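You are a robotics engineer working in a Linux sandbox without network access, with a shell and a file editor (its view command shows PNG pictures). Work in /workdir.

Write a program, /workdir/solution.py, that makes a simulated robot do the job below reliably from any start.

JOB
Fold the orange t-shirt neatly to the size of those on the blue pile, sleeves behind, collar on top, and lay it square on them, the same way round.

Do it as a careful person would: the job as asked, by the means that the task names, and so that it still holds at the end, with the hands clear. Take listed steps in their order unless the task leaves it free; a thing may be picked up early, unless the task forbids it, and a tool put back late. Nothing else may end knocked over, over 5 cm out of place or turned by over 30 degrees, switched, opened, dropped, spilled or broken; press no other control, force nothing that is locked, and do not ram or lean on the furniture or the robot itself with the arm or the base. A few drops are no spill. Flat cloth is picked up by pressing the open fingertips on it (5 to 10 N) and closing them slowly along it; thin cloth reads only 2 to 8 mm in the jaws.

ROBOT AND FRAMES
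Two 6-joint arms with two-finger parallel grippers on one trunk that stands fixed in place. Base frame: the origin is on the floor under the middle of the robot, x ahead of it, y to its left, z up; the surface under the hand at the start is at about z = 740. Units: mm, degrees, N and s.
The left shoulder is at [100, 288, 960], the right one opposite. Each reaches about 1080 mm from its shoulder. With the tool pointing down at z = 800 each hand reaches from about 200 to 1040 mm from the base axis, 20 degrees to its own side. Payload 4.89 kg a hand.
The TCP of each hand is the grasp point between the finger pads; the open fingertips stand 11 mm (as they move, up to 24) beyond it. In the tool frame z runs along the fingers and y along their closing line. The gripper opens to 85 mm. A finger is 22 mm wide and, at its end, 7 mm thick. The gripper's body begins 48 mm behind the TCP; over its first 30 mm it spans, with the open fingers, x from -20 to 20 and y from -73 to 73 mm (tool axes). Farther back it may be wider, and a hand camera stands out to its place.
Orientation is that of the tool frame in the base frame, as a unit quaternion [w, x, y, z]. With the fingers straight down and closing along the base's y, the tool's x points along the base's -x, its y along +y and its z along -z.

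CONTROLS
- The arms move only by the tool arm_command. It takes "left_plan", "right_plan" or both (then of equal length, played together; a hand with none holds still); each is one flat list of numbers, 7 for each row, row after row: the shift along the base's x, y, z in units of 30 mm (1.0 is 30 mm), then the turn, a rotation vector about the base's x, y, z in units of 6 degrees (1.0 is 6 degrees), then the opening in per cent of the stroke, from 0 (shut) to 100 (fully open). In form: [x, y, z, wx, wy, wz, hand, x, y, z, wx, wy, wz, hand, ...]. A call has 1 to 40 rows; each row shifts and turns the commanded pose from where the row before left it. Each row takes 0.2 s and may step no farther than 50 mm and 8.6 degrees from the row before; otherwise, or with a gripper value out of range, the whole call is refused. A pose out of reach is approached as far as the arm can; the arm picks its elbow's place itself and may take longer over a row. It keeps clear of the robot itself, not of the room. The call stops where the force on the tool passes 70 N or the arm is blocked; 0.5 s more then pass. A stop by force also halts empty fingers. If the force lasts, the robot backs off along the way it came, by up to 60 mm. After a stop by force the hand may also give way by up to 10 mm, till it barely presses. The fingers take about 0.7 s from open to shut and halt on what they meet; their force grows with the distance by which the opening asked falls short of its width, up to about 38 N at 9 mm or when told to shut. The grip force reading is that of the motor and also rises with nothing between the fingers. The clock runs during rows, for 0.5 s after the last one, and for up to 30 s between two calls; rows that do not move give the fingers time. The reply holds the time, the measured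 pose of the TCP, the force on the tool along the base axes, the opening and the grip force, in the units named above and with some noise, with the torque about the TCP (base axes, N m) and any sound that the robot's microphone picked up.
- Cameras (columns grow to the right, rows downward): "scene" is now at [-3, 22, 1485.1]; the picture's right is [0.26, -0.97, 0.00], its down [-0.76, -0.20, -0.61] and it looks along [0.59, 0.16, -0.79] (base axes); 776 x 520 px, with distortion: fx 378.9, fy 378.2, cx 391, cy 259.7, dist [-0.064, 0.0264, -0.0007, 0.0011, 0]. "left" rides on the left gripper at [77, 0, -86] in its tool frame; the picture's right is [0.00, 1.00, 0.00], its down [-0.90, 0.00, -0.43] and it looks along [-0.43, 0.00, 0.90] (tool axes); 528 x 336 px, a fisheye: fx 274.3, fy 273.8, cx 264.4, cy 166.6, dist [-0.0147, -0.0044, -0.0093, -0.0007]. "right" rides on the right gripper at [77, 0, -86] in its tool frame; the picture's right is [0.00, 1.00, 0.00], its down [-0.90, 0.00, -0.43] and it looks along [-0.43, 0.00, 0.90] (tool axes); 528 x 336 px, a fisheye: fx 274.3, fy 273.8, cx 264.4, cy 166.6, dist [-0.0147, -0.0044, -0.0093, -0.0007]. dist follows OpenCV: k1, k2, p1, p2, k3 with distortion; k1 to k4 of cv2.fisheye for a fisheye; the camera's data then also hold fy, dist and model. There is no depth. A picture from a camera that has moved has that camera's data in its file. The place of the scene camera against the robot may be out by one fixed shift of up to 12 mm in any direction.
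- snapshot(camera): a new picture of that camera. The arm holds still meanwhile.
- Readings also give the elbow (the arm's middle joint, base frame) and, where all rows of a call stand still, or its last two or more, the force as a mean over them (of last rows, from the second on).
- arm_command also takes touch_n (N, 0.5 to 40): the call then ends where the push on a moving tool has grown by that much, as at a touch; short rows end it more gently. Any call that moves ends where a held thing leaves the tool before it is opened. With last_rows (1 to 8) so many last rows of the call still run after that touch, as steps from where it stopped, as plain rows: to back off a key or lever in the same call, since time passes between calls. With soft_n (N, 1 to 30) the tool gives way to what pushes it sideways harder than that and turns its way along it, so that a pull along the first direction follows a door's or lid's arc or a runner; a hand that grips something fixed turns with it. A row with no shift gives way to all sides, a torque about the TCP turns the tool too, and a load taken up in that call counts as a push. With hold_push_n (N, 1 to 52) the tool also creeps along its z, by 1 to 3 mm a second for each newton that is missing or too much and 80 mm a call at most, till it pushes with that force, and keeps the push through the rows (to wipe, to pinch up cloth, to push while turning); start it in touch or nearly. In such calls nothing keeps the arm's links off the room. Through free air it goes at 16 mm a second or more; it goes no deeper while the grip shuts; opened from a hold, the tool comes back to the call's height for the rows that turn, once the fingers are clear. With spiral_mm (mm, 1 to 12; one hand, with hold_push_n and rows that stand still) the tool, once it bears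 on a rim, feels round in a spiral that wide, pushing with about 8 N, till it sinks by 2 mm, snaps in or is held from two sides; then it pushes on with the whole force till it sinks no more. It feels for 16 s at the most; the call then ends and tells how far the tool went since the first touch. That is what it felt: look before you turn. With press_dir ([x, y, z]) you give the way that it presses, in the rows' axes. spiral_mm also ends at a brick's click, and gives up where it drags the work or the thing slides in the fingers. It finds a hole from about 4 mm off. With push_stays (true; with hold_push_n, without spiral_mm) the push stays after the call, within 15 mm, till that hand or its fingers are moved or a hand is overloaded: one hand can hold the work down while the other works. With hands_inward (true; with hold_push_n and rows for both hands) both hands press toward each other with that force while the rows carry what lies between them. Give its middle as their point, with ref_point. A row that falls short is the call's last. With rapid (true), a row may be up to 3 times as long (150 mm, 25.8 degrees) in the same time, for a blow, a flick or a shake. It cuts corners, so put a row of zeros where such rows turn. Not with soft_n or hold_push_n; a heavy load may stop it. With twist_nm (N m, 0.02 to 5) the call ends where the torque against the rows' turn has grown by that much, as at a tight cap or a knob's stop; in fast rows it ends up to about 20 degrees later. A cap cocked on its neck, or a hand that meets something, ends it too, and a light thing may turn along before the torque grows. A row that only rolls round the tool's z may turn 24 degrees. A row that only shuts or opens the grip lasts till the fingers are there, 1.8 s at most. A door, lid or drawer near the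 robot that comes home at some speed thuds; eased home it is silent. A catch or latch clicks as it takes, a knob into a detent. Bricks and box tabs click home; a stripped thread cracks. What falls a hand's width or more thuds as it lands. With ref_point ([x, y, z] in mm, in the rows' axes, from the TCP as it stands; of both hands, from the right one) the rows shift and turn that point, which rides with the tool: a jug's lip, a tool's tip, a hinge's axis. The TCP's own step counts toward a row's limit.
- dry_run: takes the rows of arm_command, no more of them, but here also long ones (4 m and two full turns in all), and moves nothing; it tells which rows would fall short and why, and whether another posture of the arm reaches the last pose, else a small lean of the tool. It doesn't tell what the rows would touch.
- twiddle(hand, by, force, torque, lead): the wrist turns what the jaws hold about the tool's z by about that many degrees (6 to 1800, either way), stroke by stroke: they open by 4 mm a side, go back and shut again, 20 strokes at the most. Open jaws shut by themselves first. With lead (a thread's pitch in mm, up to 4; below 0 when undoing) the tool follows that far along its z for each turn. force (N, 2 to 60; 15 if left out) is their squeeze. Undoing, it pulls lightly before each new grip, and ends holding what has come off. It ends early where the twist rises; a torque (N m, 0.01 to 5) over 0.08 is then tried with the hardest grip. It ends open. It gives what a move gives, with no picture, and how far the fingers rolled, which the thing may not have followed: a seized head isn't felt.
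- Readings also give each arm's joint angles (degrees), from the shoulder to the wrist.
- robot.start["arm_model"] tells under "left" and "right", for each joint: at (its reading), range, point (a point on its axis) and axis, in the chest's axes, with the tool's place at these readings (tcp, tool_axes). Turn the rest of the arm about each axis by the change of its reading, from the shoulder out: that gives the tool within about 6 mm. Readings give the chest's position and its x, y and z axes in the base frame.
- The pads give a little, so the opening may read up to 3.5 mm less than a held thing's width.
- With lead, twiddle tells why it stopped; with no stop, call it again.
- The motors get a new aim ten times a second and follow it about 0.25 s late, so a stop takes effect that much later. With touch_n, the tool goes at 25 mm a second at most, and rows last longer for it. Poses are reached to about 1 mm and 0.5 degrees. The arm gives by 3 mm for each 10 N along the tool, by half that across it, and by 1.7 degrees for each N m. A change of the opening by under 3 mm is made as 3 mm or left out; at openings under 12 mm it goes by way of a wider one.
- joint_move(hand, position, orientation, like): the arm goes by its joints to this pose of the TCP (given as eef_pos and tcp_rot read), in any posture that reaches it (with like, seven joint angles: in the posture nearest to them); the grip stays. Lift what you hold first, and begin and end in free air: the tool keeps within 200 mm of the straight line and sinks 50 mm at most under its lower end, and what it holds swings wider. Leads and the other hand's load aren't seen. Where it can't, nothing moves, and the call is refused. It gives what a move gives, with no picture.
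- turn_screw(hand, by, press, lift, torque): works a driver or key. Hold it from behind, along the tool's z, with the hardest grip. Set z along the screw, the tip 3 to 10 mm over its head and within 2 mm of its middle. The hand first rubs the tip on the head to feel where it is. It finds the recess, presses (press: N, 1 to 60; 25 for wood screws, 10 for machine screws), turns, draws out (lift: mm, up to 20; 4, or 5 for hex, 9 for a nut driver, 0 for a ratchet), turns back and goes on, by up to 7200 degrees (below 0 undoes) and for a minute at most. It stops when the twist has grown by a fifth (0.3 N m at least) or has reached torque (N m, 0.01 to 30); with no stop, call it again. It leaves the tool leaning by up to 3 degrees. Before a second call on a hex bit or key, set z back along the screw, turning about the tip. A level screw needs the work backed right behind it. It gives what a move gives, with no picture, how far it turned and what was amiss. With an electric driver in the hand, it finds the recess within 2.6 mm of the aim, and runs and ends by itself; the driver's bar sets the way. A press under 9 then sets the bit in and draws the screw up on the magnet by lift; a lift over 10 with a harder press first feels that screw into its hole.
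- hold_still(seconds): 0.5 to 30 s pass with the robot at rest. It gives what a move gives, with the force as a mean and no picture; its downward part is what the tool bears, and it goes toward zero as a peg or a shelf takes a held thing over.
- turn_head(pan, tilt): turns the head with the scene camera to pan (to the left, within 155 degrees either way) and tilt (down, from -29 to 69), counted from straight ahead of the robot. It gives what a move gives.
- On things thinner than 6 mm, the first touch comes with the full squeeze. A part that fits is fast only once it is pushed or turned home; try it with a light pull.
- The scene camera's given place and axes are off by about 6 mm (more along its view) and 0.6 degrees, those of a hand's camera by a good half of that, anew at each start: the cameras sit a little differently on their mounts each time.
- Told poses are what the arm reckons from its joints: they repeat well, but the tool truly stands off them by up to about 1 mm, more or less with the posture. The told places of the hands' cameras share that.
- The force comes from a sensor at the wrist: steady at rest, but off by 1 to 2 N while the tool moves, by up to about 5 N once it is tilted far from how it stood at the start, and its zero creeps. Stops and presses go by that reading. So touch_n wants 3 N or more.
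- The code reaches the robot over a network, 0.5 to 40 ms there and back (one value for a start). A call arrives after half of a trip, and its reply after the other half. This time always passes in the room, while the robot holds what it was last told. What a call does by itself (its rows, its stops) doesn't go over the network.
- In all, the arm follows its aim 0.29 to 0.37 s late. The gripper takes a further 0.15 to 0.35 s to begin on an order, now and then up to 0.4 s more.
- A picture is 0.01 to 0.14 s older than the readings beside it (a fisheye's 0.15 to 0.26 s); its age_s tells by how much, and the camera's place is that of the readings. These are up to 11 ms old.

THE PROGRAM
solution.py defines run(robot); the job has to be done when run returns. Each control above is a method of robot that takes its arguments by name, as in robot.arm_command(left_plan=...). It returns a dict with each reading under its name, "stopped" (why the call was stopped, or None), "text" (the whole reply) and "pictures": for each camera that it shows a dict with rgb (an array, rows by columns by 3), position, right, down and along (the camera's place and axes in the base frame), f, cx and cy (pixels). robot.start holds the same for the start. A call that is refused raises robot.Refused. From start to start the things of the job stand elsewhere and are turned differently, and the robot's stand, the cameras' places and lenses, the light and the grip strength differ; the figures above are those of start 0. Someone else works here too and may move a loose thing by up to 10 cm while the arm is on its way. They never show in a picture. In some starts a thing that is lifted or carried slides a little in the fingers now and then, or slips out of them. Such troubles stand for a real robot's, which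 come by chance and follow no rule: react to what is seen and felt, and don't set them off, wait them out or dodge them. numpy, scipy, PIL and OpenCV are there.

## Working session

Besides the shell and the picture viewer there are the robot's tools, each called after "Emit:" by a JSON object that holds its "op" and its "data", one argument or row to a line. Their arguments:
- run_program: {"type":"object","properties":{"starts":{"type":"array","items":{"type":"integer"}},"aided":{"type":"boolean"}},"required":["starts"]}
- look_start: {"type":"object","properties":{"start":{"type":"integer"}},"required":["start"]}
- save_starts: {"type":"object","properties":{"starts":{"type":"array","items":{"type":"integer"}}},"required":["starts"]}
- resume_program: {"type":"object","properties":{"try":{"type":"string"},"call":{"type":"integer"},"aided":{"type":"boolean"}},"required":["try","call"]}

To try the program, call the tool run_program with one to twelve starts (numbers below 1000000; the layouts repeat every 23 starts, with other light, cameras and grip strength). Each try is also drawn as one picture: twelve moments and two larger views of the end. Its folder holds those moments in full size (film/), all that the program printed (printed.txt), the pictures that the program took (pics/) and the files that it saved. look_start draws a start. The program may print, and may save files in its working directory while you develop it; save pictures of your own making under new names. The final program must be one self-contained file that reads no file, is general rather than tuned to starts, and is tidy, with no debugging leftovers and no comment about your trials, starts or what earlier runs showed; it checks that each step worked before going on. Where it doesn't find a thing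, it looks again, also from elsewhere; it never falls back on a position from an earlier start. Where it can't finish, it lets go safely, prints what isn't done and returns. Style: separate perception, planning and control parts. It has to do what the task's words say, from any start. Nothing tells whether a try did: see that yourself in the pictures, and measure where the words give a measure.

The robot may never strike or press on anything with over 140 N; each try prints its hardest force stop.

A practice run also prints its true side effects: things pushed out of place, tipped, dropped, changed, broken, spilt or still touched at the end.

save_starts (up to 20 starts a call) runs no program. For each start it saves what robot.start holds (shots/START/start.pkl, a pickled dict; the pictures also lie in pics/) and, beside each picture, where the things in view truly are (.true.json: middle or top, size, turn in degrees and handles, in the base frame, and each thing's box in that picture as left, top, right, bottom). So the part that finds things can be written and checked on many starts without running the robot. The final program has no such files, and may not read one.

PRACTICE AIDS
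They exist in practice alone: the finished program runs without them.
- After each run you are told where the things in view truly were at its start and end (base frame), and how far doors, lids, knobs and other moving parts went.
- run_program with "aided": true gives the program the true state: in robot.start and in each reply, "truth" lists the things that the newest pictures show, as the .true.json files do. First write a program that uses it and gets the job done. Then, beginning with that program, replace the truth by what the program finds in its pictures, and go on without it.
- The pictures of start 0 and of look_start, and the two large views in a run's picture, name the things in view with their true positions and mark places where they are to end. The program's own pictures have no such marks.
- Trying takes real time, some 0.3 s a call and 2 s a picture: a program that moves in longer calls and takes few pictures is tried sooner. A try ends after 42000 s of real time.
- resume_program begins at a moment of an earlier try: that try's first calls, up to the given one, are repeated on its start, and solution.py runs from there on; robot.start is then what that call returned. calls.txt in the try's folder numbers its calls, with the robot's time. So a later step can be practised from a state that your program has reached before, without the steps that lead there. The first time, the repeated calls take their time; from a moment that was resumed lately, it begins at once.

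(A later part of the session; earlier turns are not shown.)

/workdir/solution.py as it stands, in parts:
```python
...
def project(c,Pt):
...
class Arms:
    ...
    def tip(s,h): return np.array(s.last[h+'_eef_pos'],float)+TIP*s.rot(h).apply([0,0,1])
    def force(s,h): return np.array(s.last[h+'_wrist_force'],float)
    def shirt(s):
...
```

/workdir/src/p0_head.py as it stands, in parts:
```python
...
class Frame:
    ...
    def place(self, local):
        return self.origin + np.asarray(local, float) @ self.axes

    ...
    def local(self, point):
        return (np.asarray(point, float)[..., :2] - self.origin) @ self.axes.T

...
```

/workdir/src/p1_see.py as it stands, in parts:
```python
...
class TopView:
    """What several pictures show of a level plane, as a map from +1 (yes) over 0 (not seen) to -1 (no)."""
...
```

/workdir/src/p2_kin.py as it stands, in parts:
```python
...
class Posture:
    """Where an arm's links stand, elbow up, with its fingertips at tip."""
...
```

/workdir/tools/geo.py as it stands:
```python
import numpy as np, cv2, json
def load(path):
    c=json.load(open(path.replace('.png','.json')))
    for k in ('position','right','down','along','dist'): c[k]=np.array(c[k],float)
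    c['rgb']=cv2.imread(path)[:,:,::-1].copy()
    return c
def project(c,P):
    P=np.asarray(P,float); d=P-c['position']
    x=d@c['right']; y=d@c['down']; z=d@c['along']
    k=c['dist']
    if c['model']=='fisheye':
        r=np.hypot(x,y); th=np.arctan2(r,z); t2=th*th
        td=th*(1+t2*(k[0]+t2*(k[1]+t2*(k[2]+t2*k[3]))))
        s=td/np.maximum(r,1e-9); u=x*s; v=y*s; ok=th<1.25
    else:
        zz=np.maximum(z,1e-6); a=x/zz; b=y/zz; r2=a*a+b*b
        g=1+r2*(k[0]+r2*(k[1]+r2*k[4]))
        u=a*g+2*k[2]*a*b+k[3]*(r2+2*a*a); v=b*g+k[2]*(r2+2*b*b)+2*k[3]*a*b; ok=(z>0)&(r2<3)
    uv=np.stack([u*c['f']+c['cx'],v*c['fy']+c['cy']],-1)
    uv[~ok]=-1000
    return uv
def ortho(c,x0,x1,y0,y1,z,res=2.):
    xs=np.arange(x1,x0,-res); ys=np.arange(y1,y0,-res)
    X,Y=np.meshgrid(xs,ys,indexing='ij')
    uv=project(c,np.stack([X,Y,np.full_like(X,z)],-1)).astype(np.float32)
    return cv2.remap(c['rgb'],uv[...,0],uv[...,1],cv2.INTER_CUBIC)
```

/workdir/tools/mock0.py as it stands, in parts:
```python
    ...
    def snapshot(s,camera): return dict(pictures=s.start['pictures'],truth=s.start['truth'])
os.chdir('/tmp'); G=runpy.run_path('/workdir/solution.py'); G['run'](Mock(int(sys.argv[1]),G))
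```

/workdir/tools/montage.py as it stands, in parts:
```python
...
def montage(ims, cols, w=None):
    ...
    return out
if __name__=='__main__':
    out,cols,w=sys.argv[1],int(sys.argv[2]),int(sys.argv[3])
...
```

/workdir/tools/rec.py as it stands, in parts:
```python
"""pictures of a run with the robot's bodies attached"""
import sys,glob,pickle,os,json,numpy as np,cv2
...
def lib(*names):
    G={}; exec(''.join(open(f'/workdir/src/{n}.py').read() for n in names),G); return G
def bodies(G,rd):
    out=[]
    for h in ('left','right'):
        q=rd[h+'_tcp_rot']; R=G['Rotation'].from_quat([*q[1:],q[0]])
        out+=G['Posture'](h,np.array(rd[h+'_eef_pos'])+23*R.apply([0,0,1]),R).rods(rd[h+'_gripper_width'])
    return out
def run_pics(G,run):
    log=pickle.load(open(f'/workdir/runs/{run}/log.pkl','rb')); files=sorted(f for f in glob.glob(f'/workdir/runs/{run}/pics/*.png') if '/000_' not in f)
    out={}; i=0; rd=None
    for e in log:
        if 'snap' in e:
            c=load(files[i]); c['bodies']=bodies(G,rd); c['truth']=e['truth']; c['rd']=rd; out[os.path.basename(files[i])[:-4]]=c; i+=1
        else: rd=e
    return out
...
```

View /workdir/view/o.png

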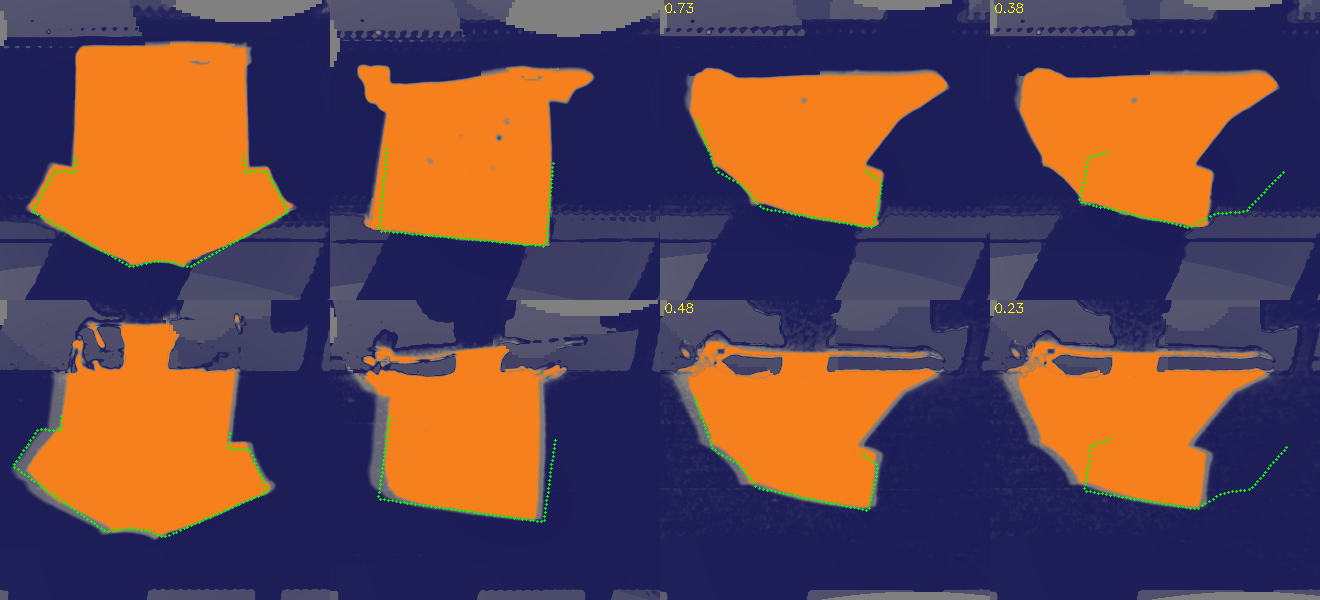

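```bash
cd /workdir && cat > /tmp/a.py <<'E'
import sys; sys.path.insert(0,'/workdir/tools')
from rec import *; from montage import montage
G=lib('p0_head','p1_see','p2_kin','p3_shirt'); globals().update(G)
P=run_pics(G,'005_start15'); Q=run_pics(G,'005_start14')
ims=[]
for R,yc,ks in ((P,40,('054_left','055_right','053_scene')),(Q,130,('054_left','055_right','053_scene')),(Q,130,('073_left','074_right','072_scene'))):
    B=(350,950,yc-600,yc+400)
    v=TopView([R[k] for k in ks],B)
    im=np.dstack([np.clip(l[1]*l[2].clip(0,.1)*10,0,1)*255 for l in v.layers]).astype(np.uint8)[::-1,::-1]
    g=np.dstack([l[0].mean(2)/np.median(l[0].mean(2))*90 for l in v.layers]).clip(0,255)[::-1,::-1]
    ims.append((g*.7+im*.3).astype(np.uint8))
    for k in ks:
        c=R[k]; print(k,c['position'],c['along'],c['f'],c['cx'],c['cy'],c['dist'],c.get('age_s'))
cv2.imwrite('view/o.png',cv2.resize(montage(ims,3),None,fx=1.3,fy=1.3))
print(json.load(open('runs/005_start14/pics/074_right.json')))
print([t for t in Q['074_right']['truth']])
E
python3 /tmp/a.py
```

```text
054_left [ 588.2  190.3 1253.2] [ 0.2314 -0.0022 -0.9728] 274.3 264.4 166.6 [-0.0147 -0.0044 -0.0093 -0.0007] 0.216
055_right [ 467.7 -109.8 1253.2] [ 0.2358  0.0038 -0.9718] 274.3 264.4 166.6 [-0.0147 -0.0044 -0.0093 -0.0007] 0.239
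053_scene [   5.6    6.4 1493.1] [ 0.6799  0.0472 -0.7318] 314.8 391.0 259.7 [-0.064   0.0264 -0.0007  0.0011  0.    ] 0.049
054_left [ 628.   279.5 1252.7] [ 0.2305  0.0011 -0.9731] 274.3 264.4 166.6 [-0.0147 -0.0044 -0.0093 -0.0007] 0.227
055_right [ 507.9  -59.6 1253.5] [ 0.2291 -0.0014 -0.9734] 274.3 264.4 166.6 [-0.0147 -0.0044 -0.0093 -0.0007] 0.177
053_scene [   5.5    6.5 1493.1] [ 0.6801  0.0482 -0.7316] 361.9 391.0 259.7 [-0.064   0.0264 -0.0007  0.0011  0.    ] 0.043
073_left [ 657.8  279.4 1253.6] [ 0.2354  0.0046 -0.9719] 274.3 264.4 166.6 [-0.0147 -0.0044 -0.0093 -0.0007] 0.206
074_right [ 537.4  -59.1 1254.2] [ 0.2355 -0.0033 -0.9718] 274.3 264.4 166.6 [-0.0147 -0.0044 -0.0093 -0.0007] 0.19
072_scene [   5.7    6.5 1493.2] [ 0.68    0.0483 -0.7316] 361.9 391.0 259.7 [-0.064   0.0264 -0.0007  0.0011  0.    ] 0.022
{'position': [537.4, -59.1, 1254.2], 'right': [0.0027, 1.0, -0.0028], 'down': [0.9718, -0.0019, 0.2355], 'along': [0.2355, -0.0033, -0.9718], 'f': 274.3, 'cx': 264.4, 'cy': 166.6, 'fy': 273.8, 'dist': [-0.0147, -0.0044, -0.0093, -0.0007], 'model': 'fisheye', 'age_s': 0.19}
[{'name': 'orange t-shirt', 'centre': [700.0, 165.0, 745.0], 'corners': [[896.0, -21.0, 756.0], [877.0, 315.0, 748.0], [557.0, 362.0, 747.0], [563.0, -79.0, 745.0]], 'top_z': 769.0, 'own_corners': [[820.0, 299.0, 759.0], [857.0, -30.0, 757.0], [563.0, -79.0, 745.0], [605.0, 383.0, 761.0]], 'lies_open': 0.8, 'neck': [486.0, 186.0, 742.0]}]
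```

View /workdir/view/o.png

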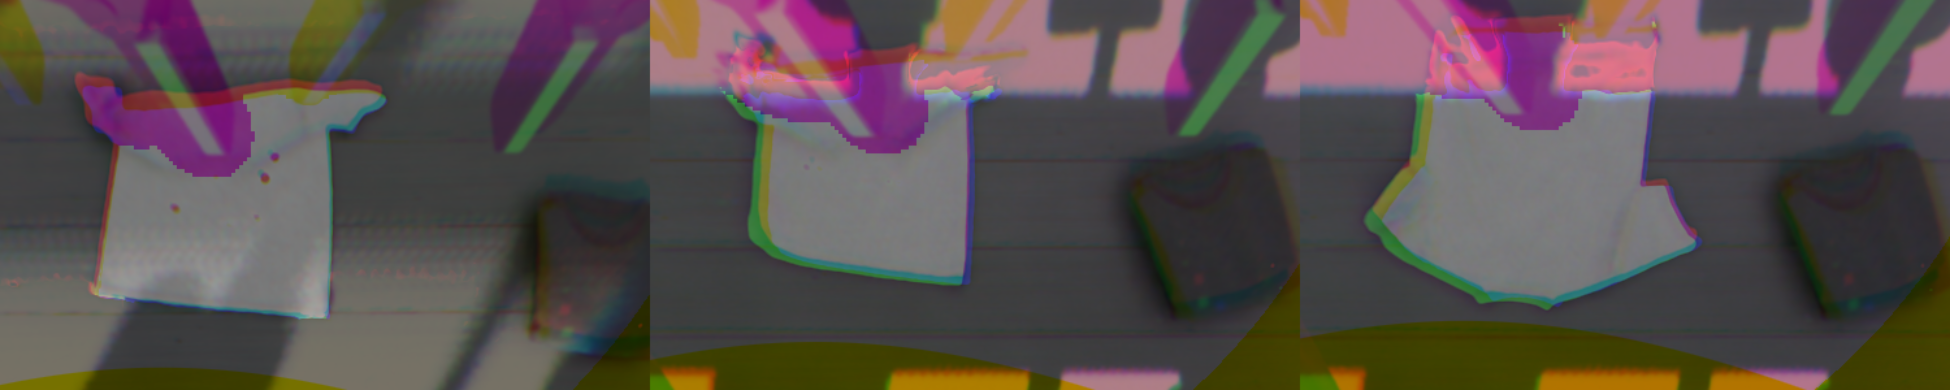

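```bash
cd /workdir && grep truth runs/005_start15/printed.txt | cut -c1-150; python3 - <<'E'
import json,numpy as np
for n in range(25):
    T=json.load(open(f'/workdir/shots/{n}/pics/000_scene.true.json'))['things']
    s=[t for t in T if 'orange' in t['name']][0]; c=np.array(s['own_corners']); p=[t for t in T if 'blue' in t['name'] and 'shirt' in t['name']]
    print(n,[round(np.linalg.norm(c[i]-c[j])) for i,j in ((0,1),(1,2),(2,3),(0,2))],s['top_z'],s['centre'][:2],c[3][:2],{k:v for k,v in p[-1].items() if k not in('box','name')})
E
```

```text
     truth [[391, -103, 742], [466, -138, 745], [476, -194, 741], [400, -31, 741]] neck [573.0, -113.0, 749.0] open 0.18 top 828.0 {}
     truth [[391, -103, 742], [466, -138, 745], [476, -194, 741], [400, -31, 741]] neck [573.0, -113.0, 749.0] open 0.18 top 828.0 {}
     truth [[484, -165, 1090], [489, -262, 924], [538, -217, 954], [520, -199, 1372]] neck [552.0, -150.0, 1172.0] open 0.12 top 1405.0 {}
     truth [[458, 179, 741], [474, -53, 743], [532, -2, 742], [517, 402, 759]] neck [536.0, 208.0, 742.0] open 0.34 top 788.0 {}
     truth [[378, 51, 920], [370, -183, 1149], [409, -56, 818], [388, 257, 1134]] neck [414.0, 207.0, 917.0] open 0.16 top 1162.0 {}
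     truth [[359, 50, 944], [369, -200, 1150], [416, -52, 831], [388, 274, 1134]] neck [421.0, 214.0, 921.0] open 0.17 top 1163.0 {}
     truth [[580, 50, 753], [770, -204, 749], [496, -50, 745], [777, 273, 761]] neck [587.0, 218.0, 742.0] open 0.57 top 786.0 {}
     truth [[337, 261, 888], [245, -66, 841], [284, -201, 1187], [289, 258, 1206]] neck [228.0, 80.0, 1127.0] open 0.2 top 1223.0 {}
     truth [[289, 273, 893], [280, -70, 851], [285, -217, 1188], [289, 275, 1209]] neck [234.0, 79.0, 1155.0] open 0.18 top 1226.0 {}
     truth [[494, 289, 748], [457, -66, 744], [780, -147, 742], [802, 283, 750]] neck [687.0, 108.0, 746.0] open 0.65 top 777.0 {}
     truth [[272, 198, 1266], [275, -121, 1267], [282, -152, 898], [277, 241, 923]] neck [281.0, 51.0, 821.0] open 0.13 top 1278.0 {}
     truth [[271, 203, 1268], [276, -125, 1268], [288, -136, 898], [262, 225, 928]] neck [312.0, 54.0, 822.0] open 0.16 top 1279.0 {}
     truth [[815, 203, 754], [815, -121, 756], [526, -205, 741], [533, 297, 754]] neck [423.0, 55.0, 742.0] open 0.88 top 769.0 {}
     truth [[776, 169, 762], [814, -120, 758], [529, -195, 741], [532, 51, 764]] neck [429.0, 47.0, 742.0] open 0.67 top 775.0 {}
     truth [[777, 169, 763], [772, -100, 766], [536, 43, 777], [531, 49, 757]] neck [429.0, 47.0, 742.0] open 0.48 top 785.0 {}
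     truth [[777, 169, 763], [772, -100, 766], [536, 43, 777], [531, 49, 757]] neck [429.0, 47.0, 742.0] open 0.48 top 785.0 {}
     truth [[774, 157, 763], [768, -106, 766], [544, 43, 777], [538, 51, 757]] neck [429.0, 47.0, 742.0] open 0.48 top 785.0 {}
     truth [[774, 157, 763], [763, -77, 772], [543, 43, 777], [538, 51, 757]] neck [429.0, 47.0, 742.0] open 0.47 top 785.0 {}
     truth [[774, 157, 763], [763, -77, 772], [543, 43, 777], [538, 51, 757]] neck [429.0, 47.0, 742.0] open 0.47 top 785.0 {}
     truth [[774, 157, 763], [763, -77, 772], [543, 43, 777], [538, 51, 757]] neck [429.0, 47.0, 742.0] open 0.47 top 785.0 {}
Traceback (most recent call last):
  File "<stdin>", line 5, in <module>
IndexError: list index out of range
```

```bash
cd /workdir && python3 - <<'E'
import json,numpy as np
for n in range(25):
    T=json.load(open(f'/workdir/shots/{n}/pics/000_scene.true.json'))['things']
    s=[t for t in T if 'orange' in t['name']][0]; c=np.array(s['own_corners']); p=[t for t in T if t is not s]
    if n==0: print(p)
    p=max(p,key=lambda t:t['centre'][2])
    print(n,[round(np.linalg.norm(c[i]-c[j])) for i,j in ((0,1),(1,2),(2,3),(0,2))],s['top_z'],s['centre'][:2],c[3][:2],[v for k,v in p.items() if k not in('box','name')])
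E
```

```text
[{'name': 'folded t-shirt', 'centre': [503.0, -134.0, 771.0], 'size': [215.0, 244.0, 21.0], 'yaw': -64.0, 'tilt': 0, 'foot_top_z': [761.0, 781.0], 'box': [462, 248, 580, 342]}, {'name': 'folded t-shirt', 'centre': [505.0, -141.0, 750.0], 'size': [215.0, 244.0, 21.0], 'yaw': -66.0, 'tilt': 0, 'foot_top_z': [738.0, 762.0], 'box': [467, 280, 578, 347]}]
0 [82, 57, 180, 124] 828.0 [522.0, 150.0] [485. 248.] [[503.0, -134.0, 771.0], [215.0, 244.0, 21.0], -64.0, 0, [761.0, 781.0]]
1 [82, 58, 180, 124] 828.0 [720.0, 133.0] [653. 213.] [[660.0, -137.0, 771.0], [215.0, 244.0, 21.0], -71.0, 0, [761.0, 781.0]]
2 [83, 57, 180, 125] 828.0 [762.0, -20.0] [678.  43.] [[819.0, -331.0, 771.0], [215.0, 244.0, 21.0], -64.0, 0, [761.0, 781.0]]
3 [83, 57, 180, 125] 828.0 [596.0, 301.0] [554. 397.] [[650.0, -67.0, 771.0], [215.0, 244.0, 21.0], -72.0, 0, [761.0, 781.0]]
4 [82, 57, 180, 124] 828.0 [778.0, -47.0] [712.  34.] [[853.0, -417.0, 771.0], [215.0, 244.0, 21.0], -111.0, 0, [761.0, 781.0]]
5 [83, 58, 180, 126] 828.0 [620.0, 49.0] [591. 150.] [[562.0, -233.0, 771.0], [215.0, 244.0, 21.0], -105.0, 0, [761.0, 781.0]]
6 [82, 57, 180, 124] 828.0 [678.0, -61.0] [657.  42.] [[649.0, -326.0, 771.0], [215.0, 244.0, 21.0], -92.0, 0, [761.0, 781.0]]
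7 [83, 56, 179, 125] 828.0 [820.0, -34.0] [ 883. -117.] [[719.0, 351.0, 771.0], [215.0, 244.0, 21.0], 89.0, 0, [761.0, 781.0]]
8 [83, 57, 180, 125] 828.0 [794.0, -61.0] [ 866. -138.] [[787.0, 313.0, 771.0], [215.0, 244.0, 21.0], 89.0, 0, [761.0, 781.0]]
9 [83, 57, 180, 124] 828.0 [784.0, -37.0] [769.  67.] [[716.0, -324.0, 771.0], [215.0, 244.0, 21.0], -90.0, 0, [761.0, 781.0]]
10 [83, 57, 180, 125] 828.0 [762.0, -168.0] [ 802. -265.] [[744.0, 140.0, 771.0], [215.0, 244.0, 21.0], 118.0, 0, [761.0, 781.0]]
11 [82, 56, 180, 124] 828.0 [662.0, 57.0] [627. 156.] [[717.0, -384.0, 771.0], [215.0, 244.0, 21.0], -87.0, 0, [761.0, 781.0]]
12 [83, 57, 180, 125] 828.0 [512.0, 288.0] [499. 393.] [[523.0, -186.0, 771.0], [215.0, 244.0, 21.0], -75.0, 0, [761.0, 781.0]]
13 [83, 57, 180, 125] 828.0 [591.0, -59.0] [533.  28.] [[720.0, -325.0, 771.0], [215.0, 244.0, 21.0], -92.0, 0, [761.0, 781.0]]
14 [83, 57, 180, 124] 828.0 [565.0, 37.0] [515. 129.] [[588.0, -324.0, 771.0], [215.0, 244.0, 21.0], -72.0, 0, [761.0, 781.0]]
15 [83, 57, 180, 125] 828.0 [472.0, -108.0] [400. -31.] [[522.0, -469.0, 771.0], [215.0, 244.0, 21.0], -96.0, 0, [761.0, 781.0]]
16 [83, 57, 180, 124] 828.0 [527.0, 16.0] [452.  90.] [[592.0, -249.0, 771.0], [215.0, 244.0, 21.0], -118.0, 0, [761.0, 781.0]]
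17 [83, 57, 180, 124] 828.0 [599.0, 117.0] [571. 219.] [[606.0, -240.0, 771.0], [215.0, 244.0, 21.0], -101.0, 0, [761.0, 781.0]]
18 [82, 57, 180, 125] 828.0 [814.0, 19.0] [873. -68.] [[815.0, 337.0, 771.0], [215.0, 244.0, 21.0], 85.0, 0, [761.0, 781.0]]
19 [82, 57, 180, 124] 828.0 [843.0, 155.0] [822. 258.] [[838.0, -280.0, 771.0], [215.0, 244.0, 21.0], -89.0, 0, [761.0, 781.0]]
20 [84, 57, 180, 125] 828.0 [757.0, 75.0] [796. -22.] [[699.0, 477.0, 771.0], [215.0, 244.0, 21.0], 107.0, 0, [761.0, 781.0]]
21 [83, 58, 180, 125] 828.0 [808.0, 14.0] [876. -66.] [[842.0, 268.0, 771.0], [215.0, 244.0, 21.0], 97.0, 0, [761.0, 781.0]]
22 [84, 57, 180, 125] 828.0 [827.0, 212.0] [813. 316.] [[775.0, -296.0, 771.0], [215.0, 244.0, 21.0], -112.0, 0, [761.0, 781.0]]
23 [83, 57, 180, 125] 828.0 [522.0, 150.0] [485. 248.] [[503.0, -134.0, 771.0], [215.0, 244.0, 21.0], -64.0, 0, [761.0, 781.0]]
24 [82, 58, 180, 124] 828.0 [720.0, 133.0] [653. 213.] [[660.0, -137.0, 771.0], [215.0, 244.0, 21.0], -71.0, 0, [761.0, 781.0]]
```

```bash
cd /workdir && cat > tools/mock.py <<'E'
"""A cheap stand-in for the robot: mass-spring cloth, drawn pictures, reach and clearance checks."""
import sys,os,pickle,json,runpy,numpy as np,cv2,time
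from scipy.spatial.transform import Rotation as Rot
from scipy.spatial import Delaunay
import scipy.sparse as sp
sys.path.insert(0,'/workdir/tools')
from rec import lib
from montage import montage
K=lib('p0_head','p1_see','p2_kin'); project=K['project']; Posture=K['Posture']
TABLES=json.load(open('/workdir/tools/tables.json'))
HALF=[(12,0),(10,28),(0,58),(114,260),(197,216),(195,171),(470,170),(470,0)]
POLY=np.array(HALF+[(a,-b) for a,b in HALF[-2:0:-1]],np.float32)
def mesh(h=30):
    pts=[]
    for a,b in zip(POLY,np.roll(POLY,-1,0)):
        n=max(1,round(np.linalg.norm(b-a)/h)); pts+=[a+(b-a)*i/n for i in range(n)]
    for i,x in enumerate(np.arange(20,470,h*.87)):
        for y in np.arange(-9,10)*h+(i%2)*h/2:
            if cv2.pointPolygonTest(POLY,(float(x),float(y)),True)>h*.55: pts.append((x,y))
    pts=np.array(pts,float); T=Delaunay(pts).simplices
    T=np.array([t for t in T if cv2.pointPolygonTest(POLY,tuple(map(float,pts[t].mean(0))),True)>1])
    E=np.unique(np.sort(np.vstack([T[:,[0,1]],T[:,[1,2]],T[:,[0,2]]]),1),axis=0)
    return pts,T,E
REST,TRI,EDG=mesh(); L0=np.linalg.norm(REST[EDG[:,0]]-REST[EDG[:,1]],axis=1); N=len(REST)
D=sp.csr_matrix((np.r_[np.ones(len(EDG)),-np.ones(len(EDG))],(np.r_[np.arange(len(EDG)),np.arange(len(EDG))],EDG.T.ravel())),shape=(len(EDG),N)); DT=D.T.tocsr()
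def node(p): return int(np.argmin(np.linalg.norm(REST-p,axis=1)))
class Mock:
    class Refused(Exception): pass
    def __init__(s,n,slips=(),errors=1.):
        s.rng=np.random.default_rng(n); s.lay=n%23; s.slips=list(slips); s.issues=[]; s.film=[]; s.calls=0; s.awake=0; s.pics=0
        st=pickle.load(open(f'/workdir/shots/{s.lay}/start.pkl','rb')); T=json.load(open(f'/workdir/shots/{s.lay}/pics/000_scene.true.json'))['things']
        s.table=TABLES[str(s.lay)]; s.pile=max((t for t in T if 'folded' in t['name']),key=lambda t:t['centre'][2]); s.pf=K['Frame'](s.pile['centre'],s.pile['yaw']-90)
        sh=[t for t in T if 'orange' in t['name']][0]; c=np.array(sh['centre'][:2]); f=K['Frame'](c,K['angle'](np.array(sh['own_corners'][3][:2])-c)-90)
        q=(REST-(200,0))*.36; q[:,1]+=22*np.exp(-np.linalg.norm(REST-(114,260),axis=1)/60); q[:,0]*=.8
        s.x=np.column_stack([f.place(q),np.full(N,742.)+s.rng.uniform(0,3,N)]); s.v=np.zeros((N,3)); s.asleep=True
        s.cams={k:{a:b for a,b in c.items() if a!='rgb'} for k,c in st['pictures'].items()}
        s.err={k:(s.rng.normal(0,3*errors,3),Rot.from_rotvec(s.rng.normal(0,.3*errors,3),degrees=True)) for k in s.cams}
        s.p={h:np.array(st[h+'_eef_pos']) for h in K['HANDS']}; s.R={h:Rot.from_quat([*st[h+'_tcp_rot'][1:],st[h+'_tcp_rot'][0]]) for h in s.p}
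        s.g={h:85. for h in s.p}; s.held={h:None for h in s.p}; s.t=0.; s.rays={}; s.base={k:v for k,v in st.items() if k!='pictures'}
        s.head=st.get('head pan, tilt',[0,45]); s.start=s.reply(); s.start['pictures']={k:s.picture(k) for k in s.cams}
    def tip(s,h): return s.p[h]+23*s.R[h].apply([0,0,1])
    def floor(s,xy):
        t=s.table; z=np.where((xy[:,0]>t[0])&(xy[:,0]<t[1])&(xy[:,1]>t[2])&(xy[:,1]<t[3]),742.,0.)
        l=s.pf.local(xy); return np.where((abs(l[:,0])<116)&(abs(l[:,1])<102),783.,z)
    def sim(s,secs,paths):
        if s.asleep and not any(v is not None for v in s.held.values()): return
        s.asleep=False; s.awake+=secs; n=int(secs/.0025); dt=secs/n
        for i in range(n):
            if i%4==0: fl=s.floor(s.x); fl=np.where(s.x[:,2]<fl-45,0,fl)
            s.v[:,2]-=9810*dt; s.v*=1-3*dt; y=s.x+s.v*dt
            for it in range(2):
                d=D@y; l=np.sqrt((d*d).sum(1))+1e-9; e=(l-L0)/l; y-=.22*(DT@(d*np.where(e>0,e,e*s.soft)[:,None]))
                for h,hd in s.held.items():
                    if hd is not None: a,b=paths.get(h,(s.tip(h),)*2) if h in paths else (s.tips[h],)*2; y[hd]=a+(b-a)*(i+1)/n
            pen=fl-y[:,2]; c=pen>0; mv=y[c,:2]-s.x[c,:2]; m=np.linalg.norm(mv,axis=1)+1e-9
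            y[c,:2]-=mv*np.minimum(1,.7*np.minimum(pen[c],1)/m)[:,None]; y[c,2]+=np.minimum(pen[c],1.)
            s.v=(y-s.x)/dt; s.x=y
        s.soft=.02 if s.x[:,2].max()>1000 else s.soft
        if not any(v is not None for v in s.held.values()) and np.percentile(np.abs(s.v),99)<12: s.asleep=True; s.v[:]=0
    soft=0.
    def note(s,m):
        if not any(i[0]==s.calls and i[1][:12]==m[:12] for i in s.issues): s.issues.append((s.calls,m)); print('   !!!',s.calls,m)
    def check(s):
        P={h:Posture(h,s.tip(h),s.R[h]) for h in s.p}; balls={}
        for h,p in P.items():
            if p.stretch>814 or p.stretch<190: s.note(f'reach {h} {p.stretch:.0f} at {s.tip(h).round()}')
            if abs(p.roll)>172: s.note(f'roll {h} {p.roll:.0f}')
            if p.bend<.25: s.note(f'singular {h}')
            rods=p.rods(s.g[h]); balls[h]=np.array([[*c,r] for a,b,r in rods for c in np.linspace(a,b,6)])
            b=balls[h][:48]; low=(b[:,2]-b[:,3]-s.floor(b)).min()
            if low<5: s.note(f'table {h} {low:.0f}')
            if s.tip(h)[2]<s.floor(s.tip(h)[None])[0]-6: s.note(f'press {h} {s.tip(h).round()}')
            if s.pile['yaw']>0 and (balls[h][:,0]+balls[h][:,3]).max()>s.table[1]+10: s.note(f'wall {h}')
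            if abs(balls[h][:,1]).max()>s.table[3 if h=='left' else 2]*K['SIDE'][h]+60: s.note(f'tree {h} {abs(balls[h][:,1]).max():.0f}')
        a,b=balls['left'],balls['right']; gap=(np.linalg.norm(a[:,None,:3]-b[None,:,:3],axis=2)-a[:,None,3]-b[None,:,3]).min()
        if gap<10: s.note(f'arms {gap:.0f}')
    def arm_command(s,left_plan=None,right_plan=None,rapid=False,**kw):
        s.calls+=1; pl={h:np.array(p,float).reshape(-1,7) for h,p in (('left',left_plan),('right',right_plan)) if p is not None}
        n=len(next(iter(pl.values()))); assert 1<=n<=40 and all(len(p)==n for p in pl.values()); k=3 if rapid else 1
        for p in pl.values(): assert np.isfinite(p).all() and (np.linalg.norm(p[:,:3],axis=1)*30<=50*k).all() and (np.linalg.norm(p[:,3:6],axis=1)*6<=8.6*k).all() and (p[:,6]>=0).all() and (p[:,6]<=100).all(),p
        for i in range(n):
            s.tips={h:s.tip(h) for h in s.p}; paths={}; secs=.2
            for h,p in pl.items():
                r=p[i]; a=s.tip(h); s.p[h]=s.p[h]+r[:3]*30; s.R[h]=Rot.from_rotvec(r[3:6]*6,degrees=True)*s.R[h]; paths[h]=(a,s.tip(h)); g=r[6]*.85
                if abs(g-s.g[h])>3 and np.abs(r[:3]).max()<.02: secs=1.6 if g<3 else .7
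                if g<3<=s.g[h]:
                    d=(s.x-s.tip(h)); l=d@s.R[h].as_matrix(); c=np.where((abs(l[:,0])<24)&(abs(l[:,1])<s.g[h]/2+8)&(abs(d[:,2])<22))[0]
                    s.held[h]=c[np.argsort(np.linalg.norm(d[c],axis=1))[:1 if np.ptp(REST[c],axis=0).max()<90 or s.soft==0 else 4]] if len(c) else None
                    if s.held[h] is None: s.note(f'miss {h}')
                if g>10: s.held[h]=None
                s.g[h]=g
            s.check(); s.sim(min(secs,.4),paths); s.t+=secs
            if s.slips and s.t>s.slips[0]:
                hs=[h for h in s.p if s.held[h] is not None and s.tip(h)[2]>900]
                if hs: s.held[hs[s.rng.integers(len(hs))]]=None; s.slips.pop(0); print('   (slip)')
        s.tips={h:s.tip(h) for h in s.p}; s.sim(.5,{}); s.t+=.5
        if not s.asleep: s.film.append(s.top())
        return s.reply()
    def reply(s):
        r=dict(s.base); r.update(time_s=round(s.t,1),stopped=None,text='',pictures={})
        F={h:np.zeros(3) for h in s.p}
        if all(v is not None for v in s.held.values()):
            d=s.tip('left')-s.tip('right'); rest=np.linalg.norm(REST[s.held['left']][:,None]-REST[s.held['right']][None],axis=2).min()
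            T=max(0,np.linalg.norm(d)-rest+10)*.35; F['left']-=T*K['unit'](d); F['right']+=T*K['unit'](d)
            if T>14: s.note(f'tension {T:.0f}')
        for h in s.p:
            q=s.R[h].as_quat(); F[h][2]+=max(0,s.floor(s.tip(h)[None])[0]+2-s.tip(h)[2])*2.5
            r.update({h+'_eef_pos':s.p[h].round(1).tolist(),h+'_tcp_rot':[q[3],*q[:3]],h+'_wrist_force':F[h].round(1).tolist(),h+'_gripper_width':s.g[h] if s.held[h] is None else 2.2+2.2*len(s.held[h])})
        own=[s.x[node(p)].round().tolist() for p in ((470,-170),(470,170),(114,260),(114,-260))]
        r['truth']=[dict(name='orange t-shirt',centre=s.x.mean(0).tolist(),own_corners=own,neck=s.x[node((12,0))].round().tolist(),lies_open=0,top_z=s.x[:,2].max().round()),s.pile]
        return r
    def hold_still(s,seconds): s.calls+=1; s.tips={h:s.tip(h) for h in s.p}; s.sim(min(seconds,1),{}); s.t+=seconds; return s.reply()
    def turn_head(s,pan,tilt):
        s.calls+=1; s.t+=1; R=Rot.from_euler('ZY',[pan,tilt],degrees=True); c=s.cams['scene']
        c.update(along=R.apply([1,0,0]),right=R.apply([0,-1,0]),down=R.apply([0,0,-1]),position=np.array([5.,5,1490])); return s.reply()
    def snapshot(s,camera): s.calls+=1; s.pics+=1; return dict(pictures={camera:s.picture(camera)},truth=s.reply()['truth'])
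    def paint(s,im,proj):
        def poly(P,col):
            u=proj(P)
            if (u>-900).all(): cv2.fillPoly(im,[(u*8).astype(np.int32)],col,cv2.LINE_8,3)
        def line(P,col):
            u=proj(P)
            if (u>-900).all(): cv2.polylines(im,[(u*8).astype(np.int32)],False,col,2,cv2.LINE_AA,3)
        box=np.array([(-114,-100),(114,-100),(114,100),(-114,100)]); arc=np.array([(-114+70*np.sin(t),57*np.cos(t)) for t in np.linspace(0,np.pi,12)])
        for z in (742,755,768,781): poly(np.column_stack([s.pf.place(box),[z]*4]),(45,60,90) if z<781 else (70,95,140))
        line(np.column_stack([s.pf.place(arc),[781]*12]),(45,60,95))
        u=proj(s.x); ok=(u>-900).all(1); u=(u*8).astype(np.int32)
        for t in TRI[ok[TRI].all(1)]: cv2.fillConvexPoly(im,u[t],(165,100,72),cv2.LINE_8,3)
        R=np.array([(70*np.sin(t),57*np.cos(t)) for t in np.linspace(0,np.pi,12)]); near=np.where(np.linalg.norm(REST-(30,0),axis=1)<85)[0]
        A=np.linalg.lstsq(np.column_stack([REST[near],np.ones(len(near))]),s.x[near],rcond=None)[0]
        if np.cross(A[0],A[1])[2]<-.5: line(np.column_stack([R,np.ones(12)])@A,(125,72,52))
    def picture(s,k):
        c=dict(s.cams[k])
        if k!='scene':
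            R=s.R[k]; c.update(position=s.p[k]+R.apply([77,0,-86]),right=R.apply([0,1,0]),down=R.apply(K['unit']([-.9,0,-.43])),along=R.apply(K['unit']([-.43,0,.9])))
        c={a:(np.array(b,float) if isinstance(b,list) else b) for a,b in c.items()}; M=np.array([c['right'],c['down'],c['along']]); dp,dR=s.err[k]; M2=dR.as_matrix()@M
        t=dict(c,position=c['position']+dp@M,right=M2[0],down=M2[1],along=M2[2]); W,H=(776,520) if k=='scene' else (528,336)
        if k not in s.rays:
            uv=np.stack(np.meshgrid(np.arange(W),np.arange(H)),-1).reshape(-1,1,2).astype(float); Km=np.array([[c['f'],0,c['cx']],[0,c['fy'],c['cy']],[0,0,1]])
            xy=(cv2.undistortPoints if k=='scene' else cv2.fisheye.undistortPoints)(uv,Km,np.array(c['dist'])).reshape(H,W,2); s.rays[k]=np.dstack([xy,np.ones((H,W))])
        d=s.rays[k]@M2; P=t['position']+d*((740-t['position'][2])/np.minimum(d[...,2],-1e-3))[...,None]; T=s.table
        on=(P[...,0]>T[0])&(P[...,0]<T[1])&(P[...,1]>T[2])&(P[...,1]<T[3])
        grain=cv2.remap(GRAIN,((P[...,1]+1000)/2).astype(np.float32),(P[...,0]/2).astype(np.float32),cv2.INTER_LINEAR)
        im=np.where(on[...,None],np.array([175,165,140])*(1+grain[...,None]),[125,90,68]).clip(0,255).astype(np.uint8); s.paint(im,lambda X:project(t,X)[0])
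        c['rgb']=(cv2.GaussianBlur(im,(0,0),.7)+s.rng.normal(0,2,im.shape)).clip(0,255).astype(np.uint8); return c
    def top(s):
        im=np.full((220,320,3),60,np.uint8); f=lambda X:np.stack([(800-X[:,1])/5,(1250-X[:,0])/5],-1); T=s.table
        cv2.rectangle(im,*f(np.array([[T[0],T[2]],[T[1],T[3]]])).astype(int).tolist(),(175,165,140),-1); s.paint(im,f)
        for h in s.p: cv2.circle(im,f(s.tip(h)[None])[0].astype(int).tolist(),3,(255,0,0) if h=='left' else (0,200,0),-1 if s.held[h] is not None else 1)
        cv2.putText(im,f'#{s.calls} {s.t:.0f}s',(3,12),0,.4,(255,255,255)); return im[:,:,::-1]
GRAIN=cv2.GaussianBlur(np.random.default_rng(0).normal(0,.3,(800,1000)).astype(np.float32),(0,0),2)
def run(n,slips=(),film=True,program='/workdir/solution.py'):
    os.chdir('/tmp'); G=runpy.run_path(program); m=Mock(n,slips)
    try: G['run'](m)
    finally:
        l=m.pf.local(m.x); print(f'END {n} t{m.t:.0f} awake{m.awake:.0f} pics{m.pics} along',l[:,0].min().round(),l[:,0].max().round(),'across',l[:,1].min().round(),l[:,1].max().round(),'neck',l[node((12,0))].round(),'issues',len(m.issues))
        if film: fr=m.film+[m.top()]; cv2.imwrite(f'/workdir/view/mock{n}.png',montage(fr if len(fr)<=30 else [fr[i] for i in np.linspace(0,len(fr)-1,30).astype(int)],6))
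    return m
if __name__=='__main__': run(int(sys.argv[1]),[float(a) for a in sys.argv[2:]])
E
cat > tools/tables.json <<'E'
{"0":[305,1127,-555,858],"5":[347,1157,-696,699],"13":[400,1200,-759,642],"14":[296,1110,-744,657],"15":[200,1005,-855,555],"7":[200,1013,-657,756],"10":[206,1025,-837,576],"19":[627,1430,-660,744]}
E
python3 - <<'E'
import pickle
s=pickle.load(open('/workdir/shots/5/start.pkl','rb')); print([k for k in s]); print({k:type(v) for k,v in s['pictures']['left'].items()})
E
cat tools/montage.py
```

```text
['stopped', 'text', 'time_s', 'left_eef_pos', 'left_tcp_rot', 'left_wrist_force', 'left_moment', 'left_gripper_width', 'left_grasp_force', 'left_joint angles', 'left_elbow', 'right_eef_pos', 'right_tcp_rot', 'right_wrist_force', 'right_moment', 'right_gripper_width', 'right_grasp_force', 'right_joint angles', 'right_elbow', 'chest position', 'chest axes', 'head pan, tilt', 'pictures', 'arm_model']
{'position': <class 'numpy.ndarray'>, 'right': <class 'numpy.ndarray'>, 'down': <class 'numpy.ndarray'>, 'along': <class 'numpy.ndarray'>, 'f': <class 'float'>, 'cx': <class 'float'>, 'cy': <class 'float'>, 'fy': <class 'float'>, 'dist': <class 'numpy.ndarray'>, 'model': <class 'str'>, 'age_s': <class 'float'>, 'rgb': <class 'numpy.ndarray'>}
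import sys, cv2, numpy as np
def montage(ims, cols, w=None):
    if w: ims=[cv2.resize(i,(w,int(i.shape[0]*w/i.shape[1])),interpolation=cv2.INTER_AREA if w<i.shape[1] else cv2.INTER_CUBIC) for i in ims]
    H=max(i.shape[0] for i in ims); W=max(i.shape[1] for i in ims)
    rows=(len(ims)+cols-1)//cols
    out=np.zeros((rows*H,cols*W,3),np.uint8)
    for k,i in enumerate(ims):
        if i.ndim==2: i=cv2.cvtColor(i,cv2.COLOR_GRAY2BGR)
        out[k//cols*H:k//cols*H+i.shape[0],k%cols*W:k%cols*W+i.shape[1]]=i
    return out
if __name__=='__main__':
    out,cols,w=sys.argv[1],int(sys.argv[2]),int(sys.argv[3])
    ims=[]
    for f in sys.argv[4:]:
        i=cv2.imread(f); 
        i=cv2.resize(i,(w,int(i.shape[0]*w/i.shape[1])),interpolation=cv2.INTER_AREA if w<i.shape[1] else cv2.INTER_CUBIC)
        cv2.putText(i,f[-30:],(3,12),0,0.4,(0,255,255),1); ims.append(i)
    cv2.imwrite(out,montage(ims,cols))
```

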